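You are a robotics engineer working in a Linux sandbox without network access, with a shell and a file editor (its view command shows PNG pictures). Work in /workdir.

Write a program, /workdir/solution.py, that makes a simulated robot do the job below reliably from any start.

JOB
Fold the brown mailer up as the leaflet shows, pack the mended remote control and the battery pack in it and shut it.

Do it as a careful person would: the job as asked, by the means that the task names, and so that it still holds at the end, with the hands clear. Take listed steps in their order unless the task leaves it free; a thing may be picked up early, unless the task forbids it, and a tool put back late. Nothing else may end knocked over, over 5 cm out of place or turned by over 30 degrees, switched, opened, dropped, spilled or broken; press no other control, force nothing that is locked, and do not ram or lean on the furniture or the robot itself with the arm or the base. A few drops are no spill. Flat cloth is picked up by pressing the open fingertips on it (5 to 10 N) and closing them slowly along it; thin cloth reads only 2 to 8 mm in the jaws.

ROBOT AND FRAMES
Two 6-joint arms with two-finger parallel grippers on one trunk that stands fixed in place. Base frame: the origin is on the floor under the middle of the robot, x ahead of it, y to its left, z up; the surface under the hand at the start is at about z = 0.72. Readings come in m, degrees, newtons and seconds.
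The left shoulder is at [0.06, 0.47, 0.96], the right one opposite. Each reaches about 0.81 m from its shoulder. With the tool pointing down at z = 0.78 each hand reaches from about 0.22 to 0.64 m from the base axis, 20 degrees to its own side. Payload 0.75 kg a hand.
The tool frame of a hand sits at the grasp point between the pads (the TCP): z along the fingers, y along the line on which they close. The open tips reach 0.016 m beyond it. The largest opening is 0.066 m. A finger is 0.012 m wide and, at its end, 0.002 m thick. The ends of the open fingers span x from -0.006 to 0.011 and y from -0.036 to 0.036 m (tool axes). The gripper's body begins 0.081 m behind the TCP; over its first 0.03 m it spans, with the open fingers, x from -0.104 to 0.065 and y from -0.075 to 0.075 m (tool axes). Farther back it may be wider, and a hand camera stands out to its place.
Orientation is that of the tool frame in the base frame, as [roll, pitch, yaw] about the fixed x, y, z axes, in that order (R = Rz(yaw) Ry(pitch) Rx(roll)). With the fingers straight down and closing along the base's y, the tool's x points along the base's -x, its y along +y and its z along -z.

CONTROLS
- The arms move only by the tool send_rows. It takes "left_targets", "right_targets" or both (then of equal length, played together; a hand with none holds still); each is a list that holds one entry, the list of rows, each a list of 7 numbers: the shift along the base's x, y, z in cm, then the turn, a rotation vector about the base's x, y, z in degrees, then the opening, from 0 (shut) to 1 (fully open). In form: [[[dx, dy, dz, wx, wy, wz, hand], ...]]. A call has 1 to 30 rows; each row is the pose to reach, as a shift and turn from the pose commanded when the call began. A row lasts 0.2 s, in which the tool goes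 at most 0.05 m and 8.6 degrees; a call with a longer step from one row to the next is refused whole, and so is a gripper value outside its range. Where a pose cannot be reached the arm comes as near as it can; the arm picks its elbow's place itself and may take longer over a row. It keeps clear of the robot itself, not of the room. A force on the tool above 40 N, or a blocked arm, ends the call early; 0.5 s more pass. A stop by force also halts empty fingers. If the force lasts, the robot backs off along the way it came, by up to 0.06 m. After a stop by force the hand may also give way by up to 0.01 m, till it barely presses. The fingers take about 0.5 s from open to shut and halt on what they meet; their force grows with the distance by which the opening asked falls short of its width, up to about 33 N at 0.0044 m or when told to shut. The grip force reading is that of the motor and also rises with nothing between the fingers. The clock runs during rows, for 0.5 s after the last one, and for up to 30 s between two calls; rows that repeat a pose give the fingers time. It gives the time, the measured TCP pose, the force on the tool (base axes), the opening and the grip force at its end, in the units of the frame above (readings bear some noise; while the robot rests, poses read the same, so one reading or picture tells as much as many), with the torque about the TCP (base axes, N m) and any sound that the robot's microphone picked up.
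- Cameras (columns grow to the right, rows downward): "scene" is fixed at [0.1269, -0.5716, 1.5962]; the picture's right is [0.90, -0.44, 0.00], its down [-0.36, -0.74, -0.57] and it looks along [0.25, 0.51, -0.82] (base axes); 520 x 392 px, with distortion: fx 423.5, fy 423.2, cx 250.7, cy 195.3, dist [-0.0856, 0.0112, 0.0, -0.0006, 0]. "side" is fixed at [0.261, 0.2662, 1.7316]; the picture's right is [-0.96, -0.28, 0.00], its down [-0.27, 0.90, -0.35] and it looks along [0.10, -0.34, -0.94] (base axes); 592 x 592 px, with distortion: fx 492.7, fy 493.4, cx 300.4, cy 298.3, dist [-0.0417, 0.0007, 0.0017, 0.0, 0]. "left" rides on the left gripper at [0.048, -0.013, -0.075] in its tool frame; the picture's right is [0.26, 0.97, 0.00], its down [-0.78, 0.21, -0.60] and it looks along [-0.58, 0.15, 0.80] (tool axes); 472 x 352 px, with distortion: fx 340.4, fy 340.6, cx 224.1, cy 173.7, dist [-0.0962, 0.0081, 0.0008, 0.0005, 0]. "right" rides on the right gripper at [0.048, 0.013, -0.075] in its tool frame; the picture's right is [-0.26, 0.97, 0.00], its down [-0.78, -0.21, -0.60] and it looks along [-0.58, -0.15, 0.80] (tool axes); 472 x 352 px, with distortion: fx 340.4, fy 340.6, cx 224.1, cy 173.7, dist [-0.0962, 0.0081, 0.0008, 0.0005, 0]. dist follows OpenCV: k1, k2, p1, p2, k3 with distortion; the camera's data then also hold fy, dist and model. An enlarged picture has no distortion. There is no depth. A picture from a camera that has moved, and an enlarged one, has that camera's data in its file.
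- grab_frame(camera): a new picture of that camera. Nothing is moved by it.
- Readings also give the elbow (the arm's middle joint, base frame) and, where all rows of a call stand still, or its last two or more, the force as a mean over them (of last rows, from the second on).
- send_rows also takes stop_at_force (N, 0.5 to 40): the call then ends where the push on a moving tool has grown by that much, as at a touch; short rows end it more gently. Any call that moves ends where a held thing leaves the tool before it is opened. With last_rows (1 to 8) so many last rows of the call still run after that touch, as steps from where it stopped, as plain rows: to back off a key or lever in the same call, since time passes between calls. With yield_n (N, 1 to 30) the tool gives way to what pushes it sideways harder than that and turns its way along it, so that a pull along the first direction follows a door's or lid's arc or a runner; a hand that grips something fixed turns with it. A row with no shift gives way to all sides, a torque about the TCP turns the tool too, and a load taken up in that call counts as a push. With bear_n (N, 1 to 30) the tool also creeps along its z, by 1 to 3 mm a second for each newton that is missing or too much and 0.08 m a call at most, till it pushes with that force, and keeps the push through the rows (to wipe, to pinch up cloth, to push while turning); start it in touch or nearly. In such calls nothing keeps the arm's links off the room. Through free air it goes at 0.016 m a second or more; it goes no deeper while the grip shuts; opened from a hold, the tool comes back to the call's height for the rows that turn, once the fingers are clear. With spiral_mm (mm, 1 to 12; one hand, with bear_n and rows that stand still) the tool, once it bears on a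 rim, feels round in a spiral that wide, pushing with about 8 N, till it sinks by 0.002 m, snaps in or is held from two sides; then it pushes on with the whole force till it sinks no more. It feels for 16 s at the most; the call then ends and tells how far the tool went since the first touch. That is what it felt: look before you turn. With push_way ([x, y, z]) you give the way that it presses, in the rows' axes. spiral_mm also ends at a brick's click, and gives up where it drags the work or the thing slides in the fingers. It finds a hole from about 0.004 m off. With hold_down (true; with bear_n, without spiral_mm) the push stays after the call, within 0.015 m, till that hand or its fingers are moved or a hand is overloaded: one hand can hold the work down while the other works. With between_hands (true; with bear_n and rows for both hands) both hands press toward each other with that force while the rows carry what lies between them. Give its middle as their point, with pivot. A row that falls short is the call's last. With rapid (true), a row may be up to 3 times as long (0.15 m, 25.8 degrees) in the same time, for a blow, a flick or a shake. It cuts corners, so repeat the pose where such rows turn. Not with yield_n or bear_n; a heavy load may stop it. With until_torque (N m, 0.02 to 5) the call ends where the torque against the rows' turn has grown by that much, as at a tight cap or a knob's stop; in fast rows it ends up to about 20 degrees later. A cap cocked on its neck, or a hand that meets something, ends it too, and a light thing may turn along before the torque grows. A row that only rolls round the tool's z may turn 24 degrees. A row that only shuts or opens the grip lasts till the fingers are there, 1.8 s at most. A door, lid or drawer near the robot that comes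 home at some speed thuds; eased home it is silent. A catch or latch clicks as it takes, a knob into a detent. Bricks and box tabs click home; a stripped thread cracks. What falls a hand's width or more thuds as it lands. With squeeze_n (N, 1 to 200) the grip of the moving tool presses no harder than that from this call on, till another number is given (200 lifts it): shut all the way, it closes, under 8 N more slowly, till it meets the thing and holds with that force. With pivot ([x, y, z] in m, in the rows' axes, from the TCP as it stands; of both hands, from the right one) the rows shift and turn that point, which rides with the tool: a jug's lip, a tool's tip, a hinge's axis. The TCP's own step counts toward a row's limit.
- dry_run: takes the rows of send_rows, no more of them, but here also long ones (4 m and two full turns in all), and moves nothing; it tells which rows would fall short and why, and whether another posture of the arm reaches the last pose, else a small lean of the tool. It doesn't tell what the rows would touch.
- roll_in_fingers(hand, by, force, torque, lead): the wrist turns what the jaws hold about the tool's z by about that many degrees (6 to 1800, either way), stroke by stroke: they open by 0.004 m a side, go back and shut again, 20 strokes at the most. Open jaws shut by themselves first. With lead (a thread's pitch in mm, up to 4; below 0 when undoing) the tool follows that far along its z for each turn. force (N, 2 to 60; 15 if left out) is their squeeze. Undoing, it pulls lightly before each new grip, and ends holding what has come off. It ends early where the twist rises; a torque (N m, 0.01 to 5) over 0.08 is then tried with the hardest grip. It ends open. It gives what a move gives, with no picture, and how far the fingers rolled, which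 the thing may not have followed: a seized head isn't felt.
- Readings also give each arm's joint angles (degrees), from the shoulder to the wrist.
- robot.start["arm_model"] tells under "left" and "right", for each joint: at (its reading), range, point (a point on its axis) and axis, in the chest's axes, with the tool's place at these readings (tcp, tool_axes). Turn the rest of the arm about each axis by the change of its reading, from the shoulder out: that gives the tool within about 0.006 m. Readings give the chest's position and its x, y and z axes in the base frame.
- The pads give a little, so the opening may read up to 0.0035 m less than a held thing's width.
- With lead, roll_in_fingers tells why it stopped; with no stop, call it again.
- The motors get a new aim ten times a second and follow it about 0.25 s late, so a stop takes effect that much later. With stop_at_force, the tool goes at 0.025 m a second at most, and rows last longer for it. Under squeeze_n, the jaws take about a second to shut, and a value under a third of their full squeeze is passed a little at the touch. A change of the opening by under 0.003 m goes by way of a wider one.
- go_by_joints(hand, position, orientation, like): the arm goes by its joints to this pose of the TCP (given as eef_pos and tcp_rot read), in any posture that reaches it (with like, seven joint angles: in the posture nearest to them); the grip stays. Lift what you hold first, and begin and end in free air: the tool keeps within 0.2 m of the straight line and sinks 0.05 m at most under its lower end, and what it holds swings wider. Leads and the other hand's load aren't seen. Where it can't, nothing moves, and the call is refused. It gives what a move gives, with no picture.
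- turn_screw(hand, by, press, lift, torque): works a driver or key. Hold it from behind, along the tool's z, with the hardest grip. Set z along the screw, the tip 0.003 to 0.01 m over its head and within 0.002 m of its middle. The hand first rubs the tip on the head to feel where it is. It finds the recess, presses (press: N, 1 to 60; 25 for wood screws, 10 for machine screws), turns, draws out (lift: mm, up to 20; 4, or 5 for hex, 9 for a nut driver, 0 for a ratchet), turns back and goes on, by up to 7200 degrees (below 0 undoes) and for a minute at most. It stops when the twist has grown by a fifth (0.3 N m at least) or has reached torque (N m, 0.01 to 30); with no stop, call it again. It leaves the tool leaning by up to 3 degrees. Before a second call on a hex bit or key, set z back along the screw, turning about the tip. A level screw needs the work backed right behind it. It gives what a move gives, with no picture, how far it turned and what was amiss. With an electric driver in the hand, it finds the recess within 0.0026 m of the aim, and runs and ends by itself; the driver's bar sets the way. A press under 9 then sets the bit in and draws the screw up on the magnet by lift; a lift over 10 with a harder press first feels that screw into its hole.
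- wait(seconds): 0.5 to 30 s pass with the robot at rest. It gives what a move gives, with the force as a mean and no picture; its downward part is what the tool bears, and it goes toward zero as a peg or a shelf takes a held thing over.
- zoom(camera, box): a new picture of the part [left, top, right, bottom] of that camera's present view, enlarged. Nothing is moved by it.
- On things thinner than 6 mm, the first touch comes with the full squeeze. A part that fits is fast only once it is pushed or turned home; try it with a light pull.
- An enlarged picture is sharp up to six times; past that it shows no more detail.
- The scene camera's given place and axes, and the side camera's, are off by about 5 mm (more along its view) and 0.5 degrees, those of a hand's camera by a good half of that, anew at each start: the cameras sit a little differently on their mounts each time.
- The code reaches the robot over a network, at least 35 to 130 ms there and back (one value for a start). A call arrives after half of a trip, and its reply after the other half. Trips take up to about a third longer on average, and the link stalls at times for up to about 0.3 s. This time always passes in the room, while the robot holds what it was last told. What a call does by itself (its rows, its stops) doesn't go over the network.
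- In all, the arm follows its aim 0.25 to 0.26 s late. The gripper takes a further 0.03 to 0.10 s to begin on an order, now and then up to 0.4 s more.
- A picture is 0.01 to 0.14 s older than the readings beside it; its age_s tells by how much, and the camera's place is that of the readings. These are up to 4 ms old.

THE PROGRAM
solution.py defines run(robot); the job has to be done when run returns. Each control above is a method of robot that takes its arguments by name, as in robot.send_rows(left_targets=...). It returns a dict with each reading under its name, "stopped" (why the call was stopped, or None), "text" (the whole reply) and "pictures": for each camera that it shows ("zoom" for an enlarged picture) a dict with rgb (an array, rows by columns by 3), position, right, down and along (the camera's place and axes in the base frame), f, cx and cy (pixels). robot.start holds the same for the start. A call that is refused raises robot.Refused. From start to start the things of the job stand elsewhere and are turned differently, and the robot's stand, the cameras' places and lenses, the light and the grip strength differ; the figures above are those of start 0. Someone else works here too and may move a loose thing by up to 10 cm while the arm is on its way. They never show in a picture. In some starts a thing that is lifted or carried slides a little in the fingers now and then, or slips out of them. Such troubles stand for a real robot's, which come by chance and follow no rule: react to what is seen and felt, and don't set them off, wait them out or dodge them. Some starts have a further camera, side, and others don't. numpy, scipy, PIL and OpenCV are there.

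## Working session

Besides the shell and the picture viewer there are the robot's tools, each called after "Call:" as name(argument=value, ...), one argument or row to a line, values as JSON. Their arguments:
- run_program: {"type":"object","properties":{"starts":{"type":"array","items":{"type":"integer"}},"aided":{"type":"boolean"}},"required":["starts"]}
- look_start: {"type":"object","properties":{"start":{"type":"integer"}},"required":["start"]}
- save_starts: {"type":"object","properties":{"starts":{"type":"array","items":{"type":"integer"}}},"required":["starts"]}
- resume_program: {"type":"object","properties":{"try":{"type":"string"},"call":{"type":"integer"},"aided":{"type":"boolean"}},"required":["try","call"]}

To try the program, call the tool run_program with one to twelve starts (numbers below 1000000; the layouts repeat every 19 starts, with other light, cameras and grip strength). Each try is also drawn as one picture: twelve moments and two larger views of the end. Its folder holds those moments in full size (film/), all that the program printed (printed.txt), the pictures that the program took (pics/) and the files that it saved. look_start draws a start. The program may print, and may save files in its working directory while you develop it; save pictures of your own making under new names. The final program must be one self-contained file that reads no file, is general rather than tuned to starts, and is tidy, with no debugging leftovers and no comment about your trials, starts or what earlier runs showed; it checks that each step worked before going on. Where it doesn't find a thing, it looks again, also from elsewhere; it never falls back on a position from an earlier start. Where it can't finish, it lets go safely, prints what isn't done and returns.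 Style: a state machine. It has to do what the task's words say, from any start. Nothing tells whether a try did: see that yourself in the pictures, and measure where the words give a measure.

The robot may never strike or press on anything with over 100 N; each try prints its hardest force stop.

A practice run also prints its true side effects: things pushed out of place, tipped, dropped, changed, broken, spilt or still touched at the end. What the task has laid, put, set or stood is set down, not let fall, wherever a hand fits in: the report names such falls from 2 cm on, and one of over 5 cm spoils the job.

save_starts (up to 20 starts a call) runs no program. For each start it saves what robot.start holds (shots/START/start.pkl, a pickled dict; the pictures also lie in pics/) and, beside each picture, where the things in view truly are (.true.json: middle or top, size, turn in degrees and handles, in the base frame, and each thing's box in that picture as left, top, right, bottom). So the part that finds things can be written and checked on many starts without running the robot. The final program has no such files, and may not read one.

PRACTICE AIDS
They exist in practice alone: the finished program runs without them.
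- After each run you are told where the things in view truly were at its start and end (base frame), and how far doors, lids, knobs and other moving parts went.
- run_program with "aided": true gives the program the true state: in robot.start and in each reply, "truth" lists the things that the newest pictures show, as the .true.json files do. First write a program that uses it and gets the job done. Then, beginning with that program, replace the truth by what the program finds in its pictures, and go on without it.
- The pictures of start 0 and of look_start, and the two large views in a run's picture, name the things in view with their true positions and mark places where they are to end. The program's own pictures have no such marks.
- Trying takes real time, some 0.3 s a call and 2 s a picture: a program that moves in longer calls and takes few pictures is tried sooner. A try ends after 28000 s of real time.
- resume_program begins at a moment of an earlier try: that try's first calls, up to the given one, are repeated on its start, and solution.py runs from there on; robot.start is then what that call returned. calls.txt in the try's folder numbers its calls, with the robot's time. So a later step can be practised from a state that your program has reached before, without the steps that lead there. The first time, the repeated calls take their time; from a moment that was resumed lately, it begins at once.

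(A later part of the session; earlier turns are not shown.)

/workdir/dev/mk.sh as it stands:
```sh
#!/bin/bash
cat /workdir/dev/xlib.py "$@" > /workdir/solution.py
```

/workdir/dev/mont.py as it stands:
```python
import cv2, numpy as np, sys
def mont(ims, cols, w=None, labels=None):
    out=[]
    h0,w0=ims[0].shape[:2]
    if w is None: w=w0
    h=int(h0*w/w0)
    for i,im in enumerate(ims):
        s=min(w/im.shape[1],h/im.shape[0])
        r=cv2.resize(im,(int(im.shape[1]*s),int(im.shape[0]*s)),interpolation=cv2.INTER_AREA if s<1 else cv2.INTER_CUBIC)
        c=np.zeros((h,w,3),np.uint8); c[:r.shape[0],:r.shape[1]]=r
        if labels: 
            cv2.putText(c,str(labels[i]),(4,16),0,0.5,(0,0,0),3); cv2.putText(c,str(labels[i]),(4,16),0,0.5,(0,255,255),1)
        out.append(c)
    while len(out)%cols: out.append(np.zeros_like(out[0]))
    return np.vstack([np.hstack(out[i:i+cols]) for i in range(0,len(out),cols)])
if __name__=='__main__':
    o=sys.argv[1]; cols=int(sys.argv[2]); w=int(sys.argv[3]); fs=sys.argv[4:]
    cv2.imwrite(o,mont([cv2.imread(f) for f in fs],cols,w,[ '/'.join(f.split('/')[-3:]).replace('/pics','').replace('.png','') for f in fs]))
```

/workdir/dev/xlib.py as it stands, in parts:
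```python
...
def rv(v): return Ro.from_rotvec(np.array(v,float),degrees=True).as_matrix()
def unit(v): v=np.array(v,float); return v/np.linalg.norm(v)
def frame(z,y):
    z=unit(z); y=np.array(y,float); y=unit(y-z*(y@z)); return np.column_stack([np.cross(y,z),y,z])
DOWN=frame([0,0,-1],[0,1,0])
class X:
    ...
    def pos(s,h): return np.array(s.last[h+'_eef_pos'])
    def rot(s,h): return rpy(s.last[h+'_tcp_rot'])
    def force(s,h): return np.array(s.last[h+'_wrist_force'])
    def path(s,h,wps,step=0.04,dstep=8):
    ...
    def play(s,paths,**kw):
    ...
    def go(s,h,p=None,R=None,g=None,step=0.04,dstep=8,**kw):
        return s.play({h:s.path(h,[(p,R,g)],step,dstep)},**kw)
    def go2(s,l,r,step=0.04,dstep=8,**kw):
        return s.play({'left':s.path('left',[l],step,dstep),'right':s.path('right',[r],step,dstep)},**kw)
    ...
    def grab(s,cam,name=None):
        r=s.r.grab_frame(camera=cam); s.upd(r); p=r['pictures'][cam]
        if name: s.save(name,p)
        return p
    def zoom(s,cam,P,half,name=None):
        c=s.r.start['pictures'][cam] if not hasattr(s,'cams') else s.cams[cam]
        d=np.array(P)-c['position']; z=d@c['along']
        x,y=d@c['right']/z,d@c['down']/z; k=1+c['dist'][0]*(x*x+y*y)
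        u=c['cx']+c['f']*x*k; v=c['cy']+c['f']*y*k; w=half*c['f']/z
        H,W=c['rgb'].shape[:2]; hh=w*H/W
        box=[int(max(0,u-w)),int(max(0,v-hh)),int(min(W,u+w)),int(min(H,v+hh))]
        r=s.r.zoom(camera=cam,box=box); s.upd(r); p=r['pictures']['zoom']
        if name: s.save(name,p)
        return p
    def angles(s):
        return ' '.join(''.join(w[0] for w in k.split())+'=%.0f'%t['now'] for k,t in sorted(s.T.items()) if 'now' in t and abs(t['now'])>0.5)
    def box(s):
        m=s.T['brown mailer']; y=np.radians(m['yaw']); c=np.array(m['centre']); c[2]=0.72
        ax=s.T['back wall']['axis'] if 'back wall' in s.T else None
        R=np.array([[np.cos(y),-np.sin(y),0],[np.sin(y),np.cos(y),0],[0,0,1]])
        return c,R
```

```bash
cd /workdir; cat > dev/rect.py <<'E'
import cv2,numpy as np,pickle,sys
def proj(c,P):
    d=P-c['position']; z=d@c['along']; x=d@c['right']/z; y=d@c['down']/z
    if 'dist' in c:
        k1,k2,p1,p2,k3=c['dist']; r2=x*x+y*y; k=1+k1*r2+k2*r2*r2
        x,y=x*k+2*p1*x*y+p2*(r2+2*x*x),y*k+p1*(r2+2*y*y)+2*p2*x*y
    return np.stack([c['cx']+c['f']*x,c['cy']+c.get('fy',c['f'])*y],-1)
def load(n):
    d=pickle.load(open(n+'.pkl','rb')); return cv2.imread(n+'.png'),d['cam'],d['read']
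def rectify(im,cam,O,ex,ey,xr,yr,res):
    xs=np.arange(xr[0],xr[1],res); ys=np.arange(yr[1],yr[0],-res)
    P=O+xs[None,:,None]*ex+ys[:,None,None]*ey
    uv=proj(cam,P).astype(np.float32)
    return cv2.remap(im,uv[...,0],uv[...,1],cv2.INTER_CUBIC),(uv[...,0]>1)&(uv[...,0]<im.shape[1]-2)&(uv[...,1]>1)&(uv[...,1]<im.shape[0]-2)
def grid(o,xr,yr,res,st=0.01):
    o=o.copy(); g=o.copy()
    for v in np.arange(np.ceil(xr[0]/st)*st,xr[1],st):
        u=int(round((v-xr[0])/res)); cv2.line(g,(u,0),(u,o.shape[0]),(255,255,255) if round(v/st)%5 else (0,255,255),1); 
        if round(v/st)%2==0: cv2.putText(o,'%d'%round(v*1000),(u-10,12),0,0.4,(0,0,255),1)
    for v in np.arange(np.ceil(yr[0]/st)*st,yr[1],st):
        u=int(round((yr[1]-v)/res)); cv2.line(g,(0,u),(o.shape[1],u),(255,255,255) if round(v/st)%5 else (0,255,255),1)
        if round(v/st)%2==0: cv2.putText(o,'%d'%round(v*1000),(0,u+4),0,0.4,(0,0,255),1)
    return cv2.addWeighted(o,0.8,g,0.2,0)
E
python3 - <<'E'
import sys; sys.path.insert(0,'dev')
from rect import *
y=np.radians(-92.8); ex=np.array([np.cos(y),np.sin(y),0]); ey=np.array([-np.sin(y),np.cos(y),0]); O=np.array([0.297,0.023,0.723])
xr=(-0.24,0.24); yr=(-0.135,0.305); res=0.0003
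acc=0;w=0
for i in range(10):
    im,c,_=load('runs/003_start10/b%d'%i); o,m=rectify(im,c,O,ex,ey,xr,yr,res); acc=acc+o.astype(float)*m[...,None]; w=w+m[...,None]
im,c,_=load('runs/003_start10/ball'); o,m=rectify(im,c,O,ex,ey,xr,yr,res); acc=acc+o*0.01; w=w+0.01
o=np.clip(acc/w*1.3,0,255).astype(np.uint8); cv2.imwrite('view/blank_raw.png',o)
cv2.imwrite('view/a.png',grid(o,xr,yr,res))
E
```

```text
(no output)
```

View /workdir/view/a.png

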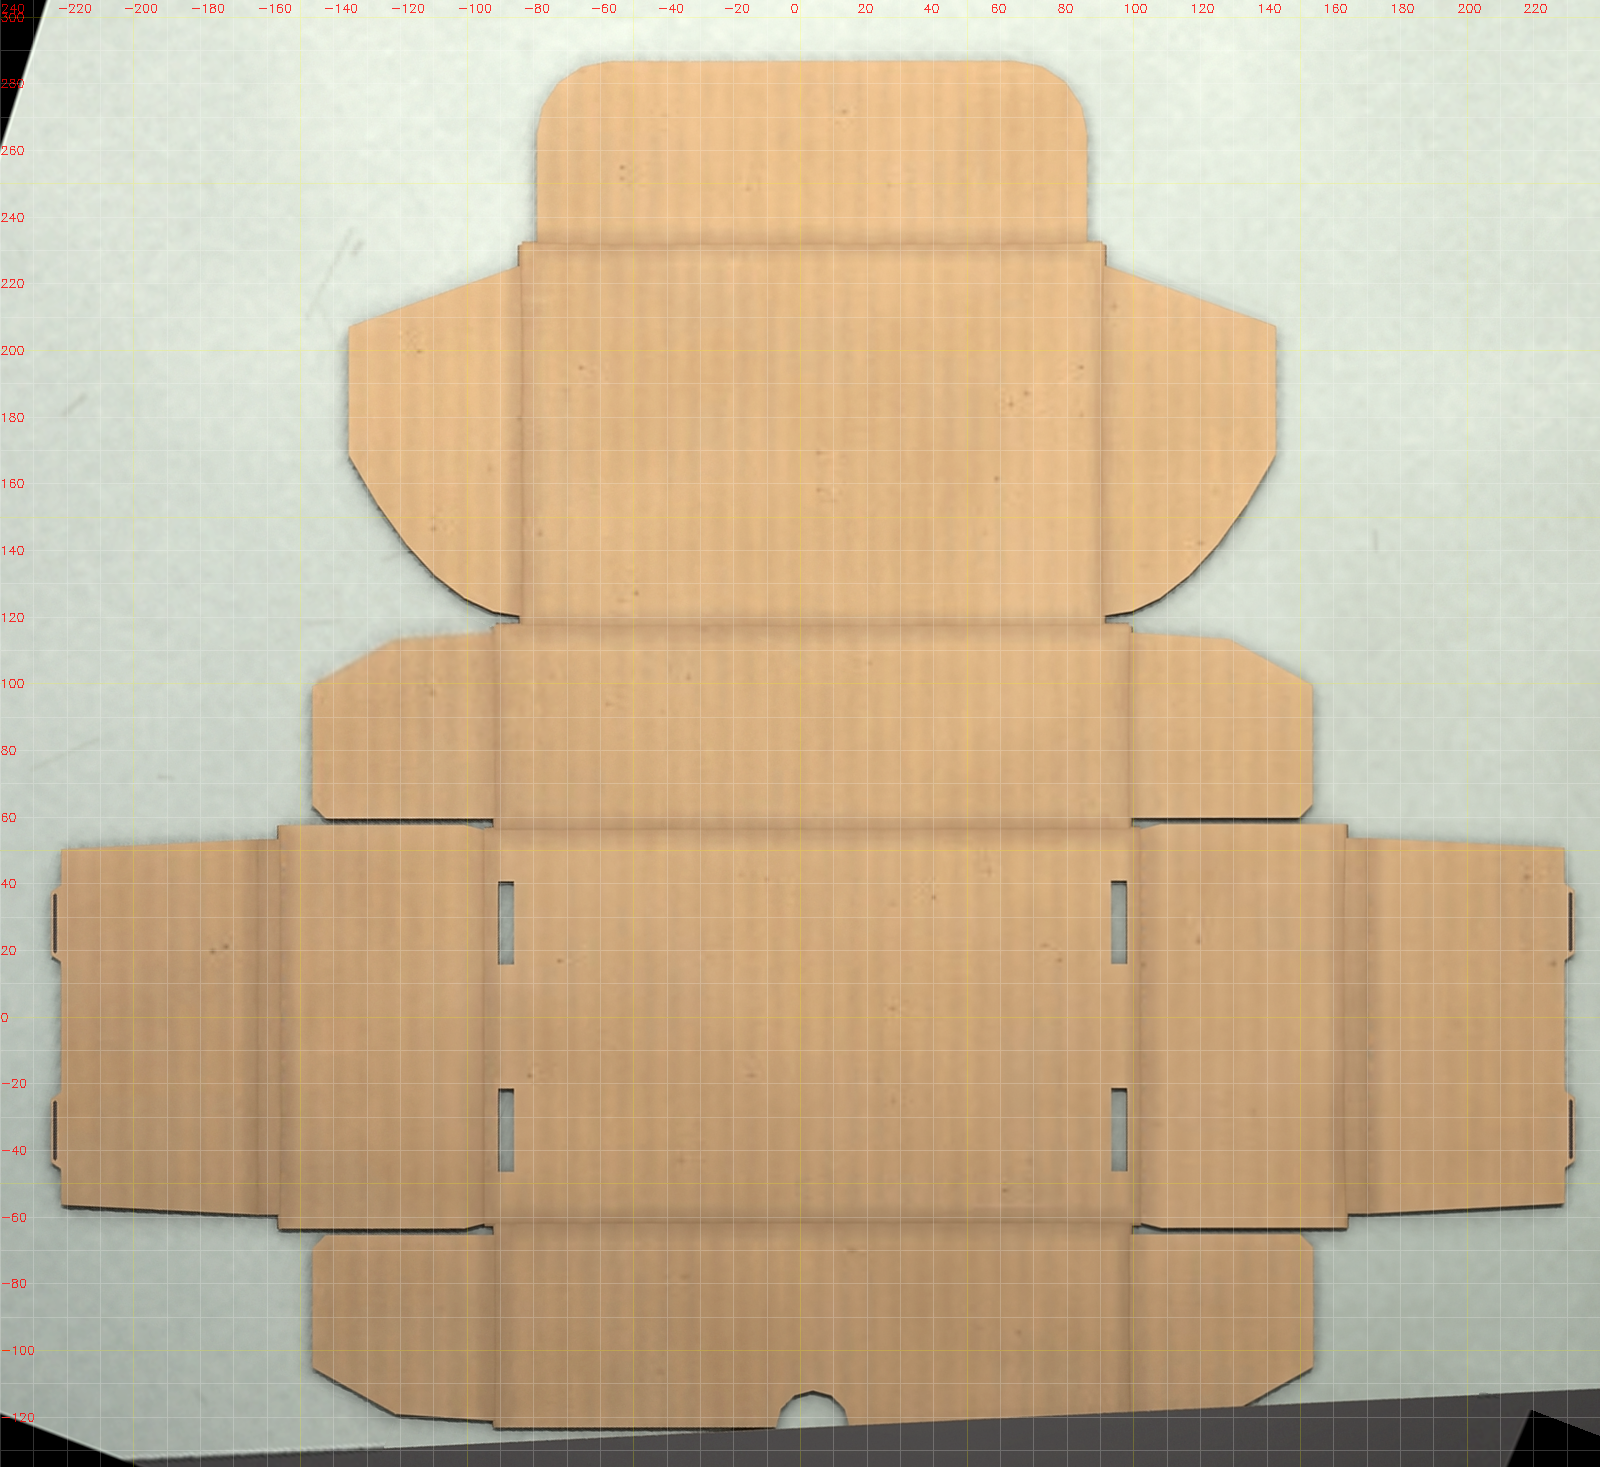

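```bash
cd /workdir; d=runs/003_start10; python3 dev/mont.py view/a.png 3 520 $d/gx_a.png $d/gxs_a.png $d/gy_a.png $d/gx_b.png $d/gy_b.png $d/gx2_b.png $d/gx_c.png $d/gy_c.png $d/gxs_h.png
```

```text
(no output)
```

View /workdir/view/a.png

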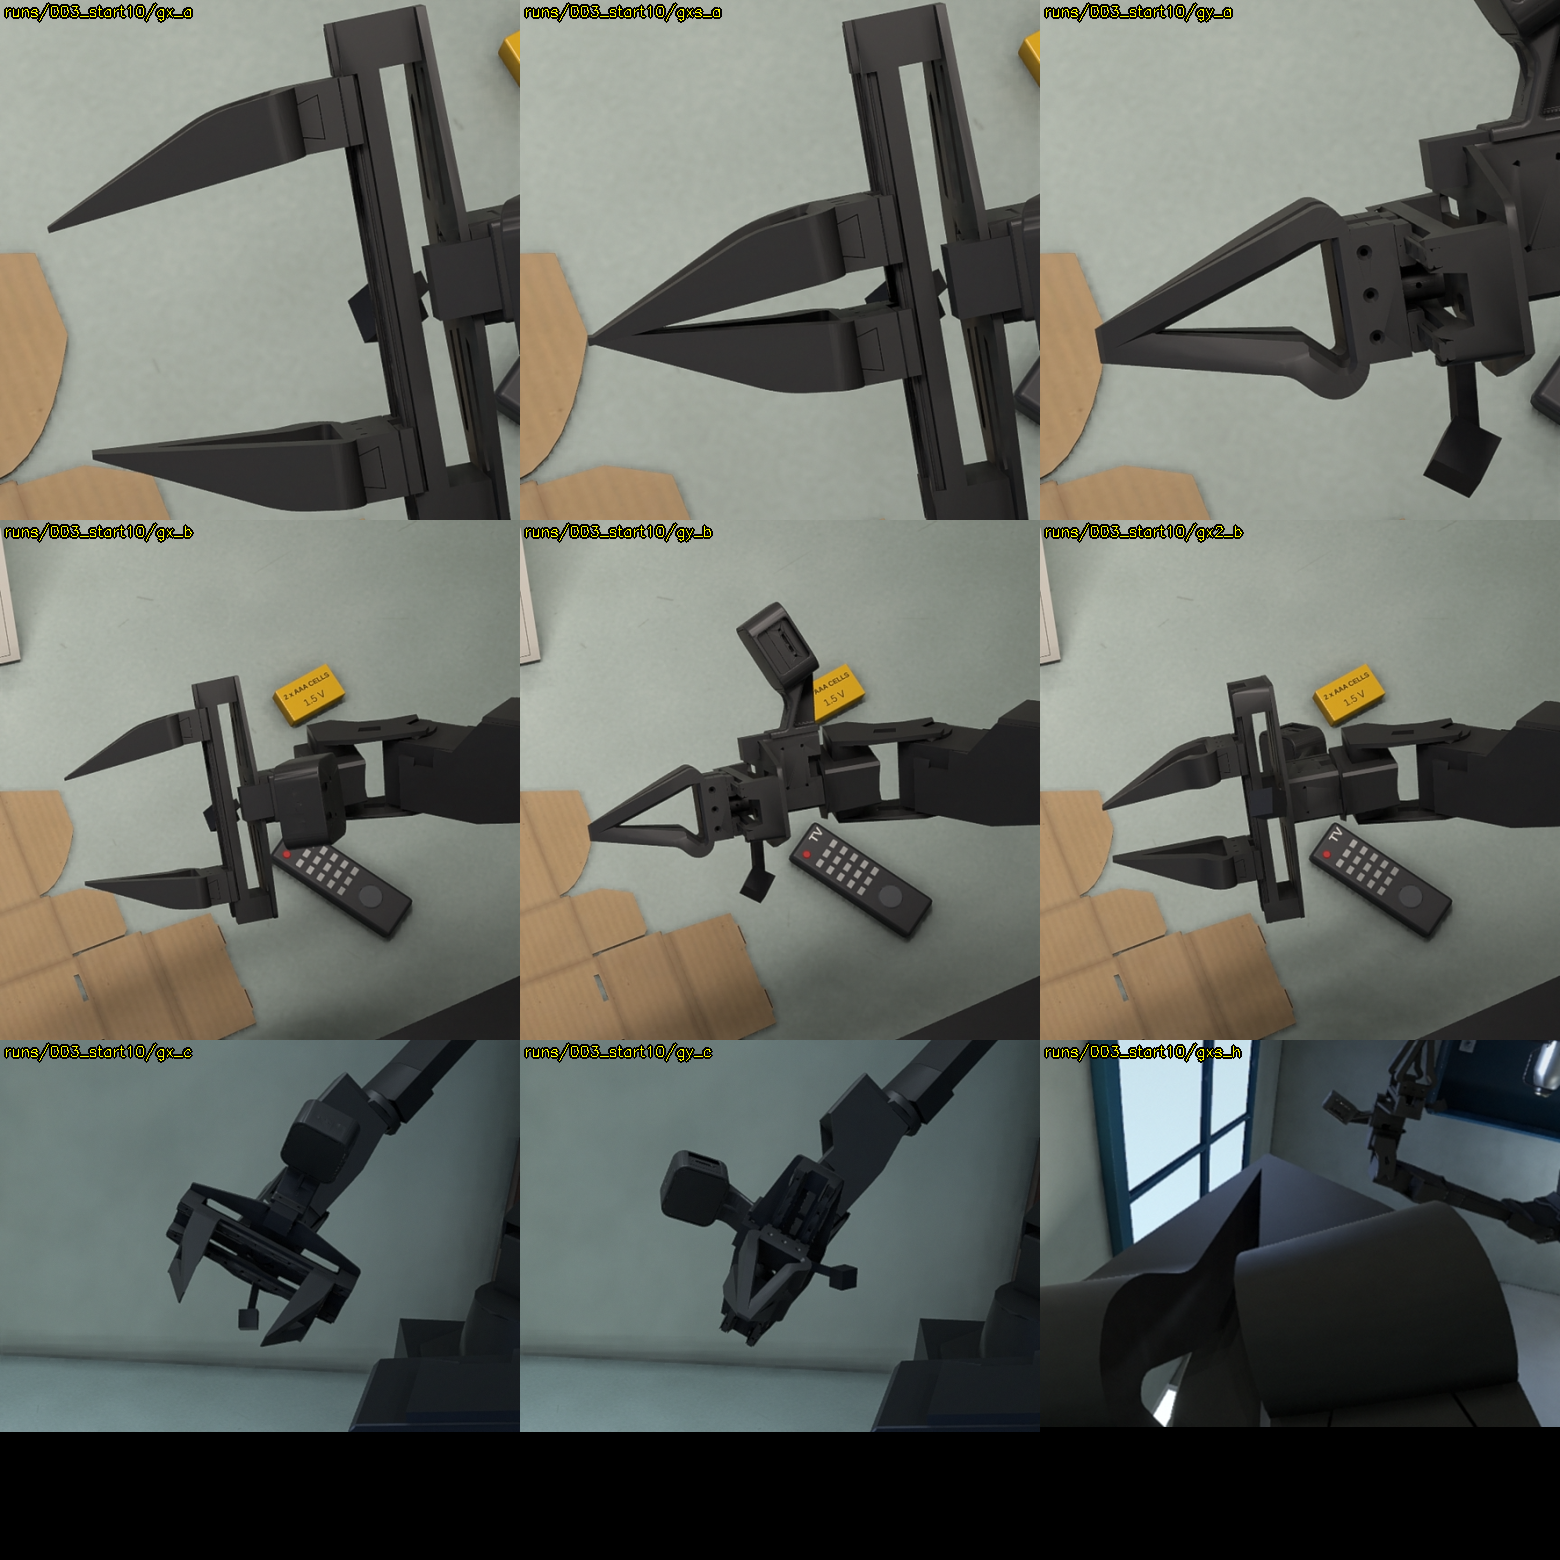

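```bash
cd /workdir; cat >> dev/xlib.py <<'E'
def show(x,h,tag=''):
    print(tag,h[0],'cmd',x.cmd[h][0]*1000,'d',np.round((x.pos(h)-x.cmd[h][0])*1000,1),'rot',np.round(Ro.from_matrix(x.rot(h)@x.cmd[h][1].T).as_rotvec(degrees=True),1),'F',x.force(h),'op',x.last[h+'_opening'])
E
cat > dev/e2.py <<'E'
def run(robot):
    x=X(robot); c,B=x.box()
    RL=rv([-20,0,0])@frame([0,0,-1],[1,0,0])
    RL=rv([-25,0,0])@frame([0,0,-1],[-1,0,0])
    tipL=np.array([0.002,0,0.016]); tipR=np.array([0.002,-0.034,0.016])
    RR=B@rv([0,50,0])@B.T@frame([0,0,-1],-B[:,0])
    pl=c+B@[-0.03,0,0]; pr=c+B@[0.24,0,0]
    x.go2((pl+[0,0,0.04]-RL@tipL,RL,1),(pr+[0,0,0.04]-RR@tipR,RR,1))
    show(x,'left'); show(x,'right')
    for dz in (0.02,0.01,0.005,0,-0.005,-0.01,-0.015):
        x.go2((pl+[0,0,dz]-RL@tipL,RL,1),(pr+[0,0,max(dz,-0.005)]-RR@tipR,RR,1))
        show(x,'left',dz); show(x,'right',dz)
    x.zoom('scene',c+B@[0.1,0,0.05],0.25,'a0'); x.grab('right','h0'); x.grab('left','l0')
    k=0
    for dx,dz in ((0.23,-0.005),(0.22,-0.005),(0.215,-0.005),(0.215,0.005),(0.215,0.012),(0.21,0.02),(0.2,0.025)):
        x.go('right',c+B@[dx,0,dz]-RR@tipR); show(x,'right',(dx,dz)); k+=1
        x.grab('right','h%d'%k); print(x.angles(),x.T['brown mailer']['centre'])
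    x.zoom('scene',c+B@[0.1,0,0.05],0.25,'a1')
E
dev/mk.sh dev/e2.py
```

```text
(no output)
```

Call:
run_program(
  starts=[0],
  aided=true,
)

```text
start 0: the program ran to its end; ended at 19 s after 26 calls; force stops 5, the hardest at 58 N; side effects: post box is still touched; picture: runs/004_start0/film.png
truly, at the start (base frame, m): brown mailer middle [0.339, 0.045, 0.721], turned -97.0 degrees; mended remote control middle [0.27, -0.321, 0.728], turned -86.0 degrees; brown mailer inside top [0.343, 0.044, 0.723], turned -97.0 degrees; battery pack middle [0.475, -0.362, 0.728], turned -88.0 degrees; brown mailer back wall middle [0.428, 0.034, 0.721], turned to -0.0 degrees (shut 90.0, open 0.0); brown mailer front wall middle [0.25, 0.055, 0.721], turned to 0.0 degrees (shut 90.0, open 0.0); brown mailer left outer wall middle [0.354, 0.173, 0.721], turned to -0.0 degrees (shut 90.0, open 0.0); brown mailer right outer wall middle [0.324, -0.083, 0.721], turned to -0.0 degrees (shut 90.0, open 0.0); brown mailer left back ear middle [0.441, 0.155, 0.721], turned to 0.0 degrees (shut 90.0, open 0.0); brown mailer right back ear middle [0.412, -0.086, 0.721], turned to 0.0 degrees (shut 90.0, open 0.0); brown mailer left front ear middle [0.265, 0.175, 0.721], turned to -0.0 degrees (shut 90.0, open 0.0); brown mailer left wall top middle [0.358, 0.206, 0.721], turned to 0.0 degrees (shut 90.0, open 0.0); brown mailer right front ear middle [0.237, -0.065, 0.721], turned to -0.0 degrees (shut 90.0, open 0.0); brown mailer lid middle [0.515, 0.024, 0.721], turned to -0.0 degrees (shut 90.0, open 0.0); brown mailer right wall top middle [0.32, -0.117, 0.721], turned to 0.0 degrees (shut 90.0, open 0.0); brown mailer right inner wall middle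 [0.316, -0.15, 0.721], turned to 0.0 degrees (shut 90.0, open 0.0)
truly, at the end (base frame, m): brown mailer middle [0.341, 0.041, 0.721], turned -97.0 degrees; mended remote control middle [0.27, -0.321, 0.728], turned -86.0 degrees; brown mailer inside top [0.345, 0.04, 0.723], turned -97.0 degrees; battery pack middle [0.475, -0.362, 0.728], turned -88.0 degrees; brown mailer right inner wall middle [0.318, -0.154, 0.722], turned to -0.0 degrees (shut 90.0, open 0.0); brown mailer right wall top middle [0.322, -0.121, 0.722], turned to -0.0 degrees (shut 90.0, open 0.0); brown mailer right outer wall middle [0.326, -0.087, 0.722], turned to 0.0 degrees (shut 90.0, open 0.0); brown mailer front wall middle [0.252, 0.051, 0.722], turned to 0.2 degrees (shut 90.0, open 0.0); brown mailer left outer wall middle [0.356, 0.169, 0.722], turned to 0.3 degrees (shut 90.0, open 0.0); brown mailer back wall middle [0.43, 0.03, 0.721], turned to -0.0 degrees (shut 90.0, open 0.0); brown mailer left front ear middle [0.267, 0.171, 0.722], turned to 0.0 degrees (shut 90.0, open 0.0); brown mailer right front ear middle [0.239, -0.069, 0.722], turned to 0.0 degrees (shut 90.0, open 0.0); brown mailer right back ear middle [0.414, -0.09, 0.722], turned to 0.1 degrees (shut 90.0, open 0.0); brown mailer left wall top middle [0.359, 0.202, 0.722], turned to -0.0 degrees (shut 90.0, open 0.0); brown mailer left back ear middle [0.442, 0.151, 0.722], turned to 0.0 degrees (shut 90.0, open 0.0); brown mailer left inner wall middle [0.363, 0.236, 0.722], turned to -0.0 degrees (shut 90.0, open 0.0)
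truly, parts that move: brown mailer back wall turns from 90 (shut) to 0 (open) degrees: -0 at the start, -0 to -0 on the way, -0 at the end; brown mailer front wall turns from 90 (shut) to 0 (open) degrees: 0 at the start, 0 to 0.2 on the way, 0.2 at the end; brown mailer left outer wall turns from 90 (shut) to 0 (open) degrees: -0 at the start, -0 to 0.3 on the way, 0.3 at the end; brown mailer right outer wall turns from 90 (shut) to 0 (open) degrees: -0 at the start, -0 to -0 on the way, 0 at the end; brown mailer left back ear turns from 90 (shut) to 0 (open) degrees: 0 at the start, 0 to 0 on the way, 0 at the end; brown mailer right back ear turns from 90 (shut) to 0 (open) degrees: 0 at the start, 0 to 0.1 on the way, 0.1 at the end; brown mailer left front ear turns from 90 (shut) to 0 (open) degrees: -0 at the start, -0 to -0 on the way, 0 at the end; brown mailer left wall top turns from 90 (shut) to 0 (open) degrees: 0 at the start, 0 to 0 on the way, -0 at the end
2.9062 -183.9283  756.3301] d [-0.1 -4.4  2.3] rot [-0.3  0.  -1.3] F [-2.1 -5.1  8.4] op 0.0661
-0.005 l cmd [342.6561  83.3509 728.6557] d [-1.9  0.2 13.9] rot [ 1.1 -0.5  0.6] F [-2.9  5.6 14.7] op 0.0662
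-0.005 r cmd [ 312.9062 -183.9283  751.3301] d [ 0.2 -4.9  6.8] rot [ 0.2  0.2 -1.3] F [ -9.5 -17.3  25.3] op 0.0649
-0.01 l cmd [342.6561  83.3509 723.6557] d [-1.3 -0.9 19. ] rot [ 0.7 -0.5  0.6] F [-6.1 11.1 24.2] op 0.0662
-0.01 r cmd [ 312.9062 -183.9283  751.3301] d [ 0.1 -4.9  7. ] rot [ 0.3  0.2 -1.3] F [ -8.2 -15.4  23.4] op 0.0649
STOPPED stopped in row 1 (left hand): the force on the tool passed its limit at 40 N (the readings are from after the stop); the commanded pose is now the measured one
-0.015 l cmd [342.2  81.5 742.8] d [0. 0. 0.] rot [0. 0. 0.] F [-0.6  2.1  5.1] op 0.0662
-0.015 r cmd [ 312.7 -188.8  758.7] d [0. 0. 0.] rot [0. 0. 0.] F [-1.4 -2.9  6.4] op 0.066
STOPPED stopped in row 1 (right hand): the force on the tool passed its limit at 53 N (the readings are from after the stop); the commanded pose is now the measured one
(0.23, -0.005) r cmd [ 313.  -188.9  758.8] d [0. 0. 0.] rot [0. 0. 0.] F [-1.8 -2.2  4.6] op 0.066
 [0.341, 0.041, 0.721]
STOPPED stopped in row 1 (right hand): the force on the tool passed its limit at 47 N (the readings are from after the stop); the commanded pose is now the measured one
(0.22, -0.005) r cmd [ 313.3 -188.8  758.8] d [0. 0. 0.] rot [0. 0. 0.] F [-0.9 -2.7  5.6] op 0.066
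 [0.341, 0.041, 0.721]
STOPPED stopped in row 1 (right hand): the force on the tool passed its limit at 58 N (the readings are from after the stop); the commanded pose is now the measured one
(0.215, -0.005) r cmd [ 314.  -188.4  758.6] d [0. 0. 0.] rot [0. 0. 0.] F [-1.5 -3.9  6.2] op 0.0657
 [0.341, 0.041, 0.721]
STOPPED stopped in row 1 (right hand): the force on the tool passed its limit at 40 N (the readings are from after the stop); the commanded pose is now the measured one
(0.215, 0.005) r cmd [ 317.6 -185.6  758.7] d [0. 0. 0.] rot [0. 0. 0.] F [-0.3  0.4  1.5] op 0.0659
 [0.341, 0.041, 0.721]
(0.215, 0.012) r cmd [ 315.9529 -159.1146  768.3301] d [-5.1 -3.8 -5.8] rot [-0.6  0.4  0.5] F [ 0.1 -0.9 -2.5] op 0.066
 [0.341, 0.041, 0.721]
(0.21, 0.02) r cmd [ 316.5622 -154.1519  776.3301] d [-2.6 -4.1 -6.1] rot [-0.5  0.4 -0.1] F [-0.8 -1.6 -3.8] op 0.066
 [0.341, 0.041, 0.721]
(0.2, 0.025) r cmd [ 317.7809 -144.2264  781.3301] d [-2.1 -5.1 -7.9] rot [-0.6  0.4  0. ] F [ 0.2 -0.9 -3.2] op 0.066
 [0.341, 0.041, 0.721]
```

```bash
cd /workdir; d=runs/004_start0; head -12 $d/printed.txt; python3 dev/mont.py view/a.png 3 520 $d/a0.png $d/h0.png $d/l0.png $d/h3.png $d/h5.png $d/a1.png
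```

```text
 l cmd [342.6561  83.3509 773.6557] d [-1.4 -0.3  8.3] rot [ 1.5 -0.8 -0.1] F [ 1.8 -1.3  1. ] op 0.0662
 r cmd [ 312.9062 -183.9283  796.3301] d [ 4.6 -1.1  2.4] rot [ 0.1 -0.1 -1.4] F [1.8 0.  2.4] op 0.0662
0.02 l cmd [342.6561  83.3509 753.6557] d [-1.4  0.   8.2] rot [ 1.4 -0.6  0.5] F [ 0.3 -1.2  0.8] op 0.0662
0.02 r cmd [ 312.9062 -183.9283  776.3301] d [-0.  -3.2  0.9] rot [-0.3  0.2 -1. ] F [-1.3 -0.1  2.1] op 0.0662
0.01 l cmd [342.6561  83.3509 743.6557] d [-2.   0.6  7.5] rot [ 1.5 -0.5  0.4] F [0.6 0.1 1.1] op 0.0662
0.01 r cmd [ 312.9062 -183.9283  766.3301] d [-0.2 -3.6  1.6] rot [-0.3  0.1 -1.2] F [-1.1 -0.7  2.7] op 0.0662
0.005 l cmd [342.6561  83.3509 738.6557] d [-2.6  1.4  6.9] rot [ 1.7 -0.4  0.6] F [-1.1  0.1  1.9] op 0.0662
0.005 r cmd [ 312.9062 -183.9283  761.3301] d [-0.3 -3.9  0.9] rot [-0.4  0.3 -1.2] F [-1.8 -1.   3.5] op 0.0662
0 l cmd [342.6561  83.3509 733.6557] d [-2.8  1.2  9.4] rot [ 1.5 -0.5  0.5] F [-1.1  2.8  6.9] op 0.0662
0 r cmd [ 312.9062 -183.9283  756.3301] d [-0.1 -4.4  2.3] rot [-0.3  0.  -1.3] F [-2.1 -5.1  8.4] op 0.0661
-0.005 l cmd [342.6561  83.3509 728.6557] d [-1.9  0.2 13.9] rot [ 1.1 -0.5  0.6] F [-2.9  5.6 14.7] op 0.0662
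-0.005 r cmd [ 312.9062 -183.9283  751.3301] d [ 0.2 -4.9  6.8] rot [ 0.2  0.2 -1.3] F [ -9.5 -17.3  25.3] op 0.0649
```

View /workdir/view/a.png

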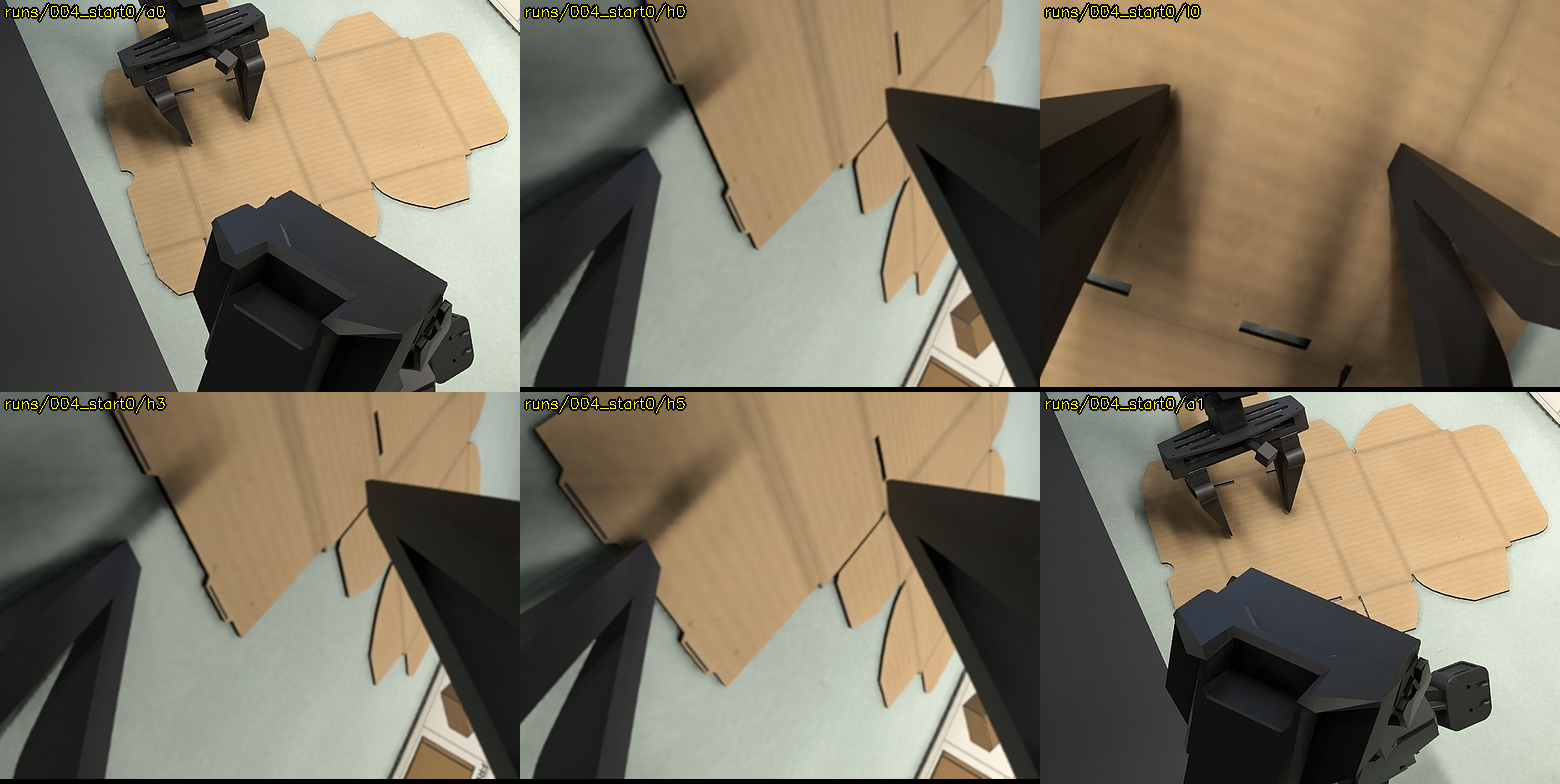

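```bash
cd /workdir
cat > dev/kin.py <<'E'
def Rz(a): c,s=np.cos(a),np.sin(a); return np.array([[c,-s,0],[s,c,0],[0,0,1.]])
def Ry(a): c,s=np.cos(a),np.sin(a); return np.array([[c,0,s],[0,1.,0],[-s,0,c]])
def Rx(a): c,s=np.cos(a),np.sin(a); return np.array([[1.,0,0],[0,c,-s],[0,s,c]])
SH={'left':np.array([0.06,0.47,0.96]),'right':np.array([0.06,-0.47,0.96])}
SG={'left':np.array([-1,1,1,-1,1,-1]),'right':np.ones(6)}
L1=np.hypot(0.05955,0.3); A1=np.arctan2(0.05955,0.3); L2=0.3; L3=0.1997
QLO=np.radians([-175,-104,2,-175,-105,-175]); QHI=np.radians([175,70,178,175,126,175])
def qread(r,h): return np.radians(np.array(r[h+'_joint angles'])[[0,1,3,4,5,6]])*SG[h]
def fk(h,q,full=False):
    R1=Rz(q[0]); R2=R1@Ry(q[1]); e=SH[h]+R2@[0.05955,0,0.3]; R3=R2@Ry(q[2]); w=e+R3[:,2]*L2
    R4=R3@Rz(q[3]); R5=R4@Ry(q[4]); R=R5@Rz(q[5]); p=w+R[:,2]*L3
    if full: return p,R,np.array([SH[h],SH[h],e,w,w,w]),np.array([[0,0,1.],R1[:,1],R1[:,1],R3[:,2],R4[:,1],R[:,2]])
    return p,R
def jac(h,q,pt=None):
    p,R,o,a=fk(h,q,True); p=p if pt is None else pt
    return np.vstack([np.cross(a,p-o).T,a.T])
def ik(h,p,R,q0=None):
    w=p-R[:,2]*L3-SH[h]; q1=np.arctan2(w[1],w[0]); r=np.hypot(w[0],w[1]); d=np.hypot(r,w[2])
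    c=(d*d-L1*L1-L2*L2)/(2*L1*L2)
    if abs(c)>1: return None
    el=np.arccos(c); a=np.arctan2(r,w[2])-np.arctan2(L2*np.sin(el),L1+L2*c)
    q2=a-A1; q3=el+A1
    M=(Rz(q1)@Ry(q2+q3)).T@R
    q5=np.arccos(np.clip(M[2,2],-1,1)); q4=np.arctan2(M[1,2],M[0,2]); q6=np.arctan2(M[2,1],-M[2,0])
    q=np.array([q1,q2,q3,q4,q5,q6])
    if q0 is not None:
        wr=lambda a:(a+np.pi)%(2*np.pi)-np.pi
        qb=np.array([q1,q2,q3,wr(q4+np.pi),-q5,wr(q6+np.pi)])
        if np.abs(qb-q0).sum()<np.abs(q-q0).sum(): q=qb
    return q
def margin(q): return -1 if q is None else np.degrees(min((q-QLO).min(),(QHI-q).min()))
E
cat > dev/e3.py <<'E'
def run(robot):
    x=X(robot); c,B=x.box(); rng=np.random.default_rng(1); data=[]
    park={'left':[0.3,0.42,1.0],'right':[0.3,-0.42,1.0]}
    x.go2((park['left'],DOWN,1),(park['right'],DOWN,1))
    x.zoom('side',c+B@[0,0.08,0],0.28,'side'); x.zoom('scene',c+B@[0,0.08,0],0.36,'scene')
    for h,sg in (('right',-1),('left',1)):
        k=0; q=qread(x.last,h)
        while k<26:
            R=rv([-sg*rng.uniform(-15,45),0,0])@rv([0,rng.uniform(-25,25),0])@rv([0,0,rng.uniform(-130,130)])@DOWN
            aim=c+B@[rng.uniform(-0.14,0.14),rng.uniform(0.0,0.16),0]
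            v=R@unit([-0.58,0.15*sg,0.8]); cam=aim-v*rng.uniform(0.2,0.32); p=cam-R@[0.048,-0.013*sg,-0.075]
            if p[2]<0.80 or p[0]<0.27 or p[0]>0.52 or v[2]>-0.6: continue
            pa=x.path(h,[(p,R,1)]); ok=True; qq=q
            for pp,RR,_ in pa:
                qn=ik(h,pp,RR,qq)
                if margin(qn)<5 or abs(qn[4])<0.3 or np.abs(qn-qq).max()>0.5: ok=False;break
                qq=qn
            if not ok: continue
            q=qq; x.play({h:pa}); 
            x.grab(h,'%s%02d'%(h,k)); data.append((h,k,[a.copy() if hasattr(a,'copy') else a for a in x.cmd[h]],{a:b for a,b in x.last.items() if a not in('pictures','truth')})); k+=1
        x.go(h,park[h],DOWN,1)
    # small steps for the friction
    h='right'; p=np.array([0.35,-0.15,0.85]); R=rv([25,0,0])@DOWN; x.go(h,p,R,1); q=ik(h,p,R)
    for j in range(6):
        for d in (2.5,2,1,0,-1,-2,-2.5,-2,0):
            qq=q.copy(); qq[j]+=np.radians(d); pp,RR=fk(h,qq); x.go(h,pp,RR)
            data.append((h,-1-j,[pp,RR,1],{a:b for a,b in x.last.items() if a not in('pictures','truth')}))
    pickle.dump((data,c,B),open('data.pkl','wb'))
E
dev/mk.sh dev/kin.py dev/e3.py
```

```text
(no output)
```

Call:
run_program(
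  starts=[0],
  aided=true,
)

```text
start 0: the program ran to its end; ended at 210 s after 164 calls; force stops 0; side effects: none; picture: runs/005_start0/film.png
truly, at the start (base frame, m): brown mailer middle [0.339, 0.045, 0.721], turned -97.0 degrees; mended remote control middle [0.27, -0.321, 0.728], turned -86.0 degrees; brown mailer inside top [0.343, 0.044, 0.723], turned -97.0 degrees; battery pack middle [0.475, -0.362, 0.728], turned -88.0 degrees; brown mailer back wall middle [0.428, 0.034, 0.721], turned to -0.0 degrees (shut 90.0, open 0.0); brown mailer front wall middle [0.25, 0.055, 0.721], turned to 0.0 degrees (shut 90.0, open 0.0); brown mailer left outer wall middle [0.354, 0.173, 0.721], turned to -0.0 degrees (shut 90.0, open 0.0); brown mailer right outer wall middle [0.324, -0.083, 0.721], turned to -0.0 degrees (shut 90.0, open 0.0); brown mailer left back ear middle [0.441, 0.155, 0.721], turned to 0.0 degrees (shut 90.0, open 0.0); brown mailer right back ear middle [0.412, -0.086, 0.721], turned to 0.0 degrees (shut 90.0, open 0.0); brown mailer left front ear middle [0.265, 0.175, 0.721], turned to -0.0 degrees (shut 90.0, open 0.0); brown mailer left wall top middle [0.358, 0.206, 0.721], turned to 0.0 degrees (shut 90.0, open 0.0); brown mailer right front ear middle [0.237, -0.065, 0.721], turned to -0.0 degrees (shut 90.0, open 0.0); brown mailer lid middle [0.515, 0.024, 0.721], turned to -0.0 degrees (shut 90.0, open 0.0); brown mailer right wall top middle [0.32, -0.117, 0.721], turned to 0.0 degrees (shut 90.0, open 0.0); brown mailer right inner wall middle [0.316, -0.15, 0.721], turned to 0.0 degrees (shut 90.0, open 0.0)
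truly, at the end (base frame, m): brown mailer middle [0.339, 0.045, 0.721], turned -97.0 degrees; mended remote control middle [0.27, -0.321, 0.728], turned -86.0 degrees; brown mailer inside top [0.343, 0.044, 0.723], turned -97.0 degrees; battery pack middle [0.475, -0.362, 0.728], turned -88.0 degrees; brown mailer right inner wall middle [0.316, -0.15, 0.721], turned to 0.0 degrees (shut 90.0, open 0.0); brown mailer right wall top middle [0.32, -0.117, 0.721], turned to 0.0 degrees (shut 90.0, open 0.0); brown mailer right outer wall middle [0.324, -0.083, 0.721], turned to -0.0 degrees (shut 90.0, open 0.0); brown mailer right back ear middle [0.412, -0.086, 0.721], turned to 0.0 degrees (shut 90.0, open 0.0); brown mailer right front ear middle [0.237, -0.065, 0.721], turned to -0.0 degrees (shut 90.0, open 0.0); brown mailer right lid wing middle [0.503, -0.085, 0.721], turned to 0.0 degrees (shut 90.0, open 0.0); brown mailer back wall middle [0.428, 0.034, 0.721], turned to -0.0 degrees (shut 90.0, open 0.0); brown mailer front wall middle [0.25, 0.055, 0.721], turned to 0.0 degrees (shut 90.0, open 0.0); brown mailer lid middle [0.515, 0.024, 0.721], turned to -0.0 degrees (shut 90.0, open 0.0); brown mailer tuck flap middle [0.599, 0.014, 0.721], turned to -0.0 degrees (shut 90.0, open 0.0); brown mailer left back ear middle [0.441, 0.155, 0.721], turned to 0.0 degrees (shut 90.0, open 0.0); brown mailer left inner wall middle [0.362, 0.239, 0.721], turned to 0.0 degrees (shut 90.0, open 0.0)
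truly, parts that move: brown mailer back wall turns from 90 (shut) to 0 (open) degrees: -0 at the start, -0 to -0 on the way, -0 at the end; brown mailer front wall turns from 90 (shut) to 0 (open) degrees: 0 at the start, 0 to 0 on the way, 0 at the end; brown mailer left outer wall turns from 90 (shut) to 0 (open) degrees: -0 at the start, -0 to -0 on the way, -0 at the end; brown mailer right outer wall turns from 90 (shut) to 0 (open) degrees: -0 at the start, -0 to -0 on the way, -0 at the end; brown mailer left back ear turns from 90 (shut) to 0 (open) degrees: 0 at the start, 0 to 0 on the way, 0 at the end; brown mailer right back ear turns from 90 (shut) to 0 (open) degrees: 0 at the start, 0 to 0 on the way, 0 at the end; brown mailer left front ear turns from 90 (shut) to 0 (open) degrees: -0 at the start, -0 to -0 on the way, -0 at the end; brown mailer left wall top turns from 90 (shut) to 0 (open) degrees: 0 at the start, 0 to 0 on the way, 0 at the end
```

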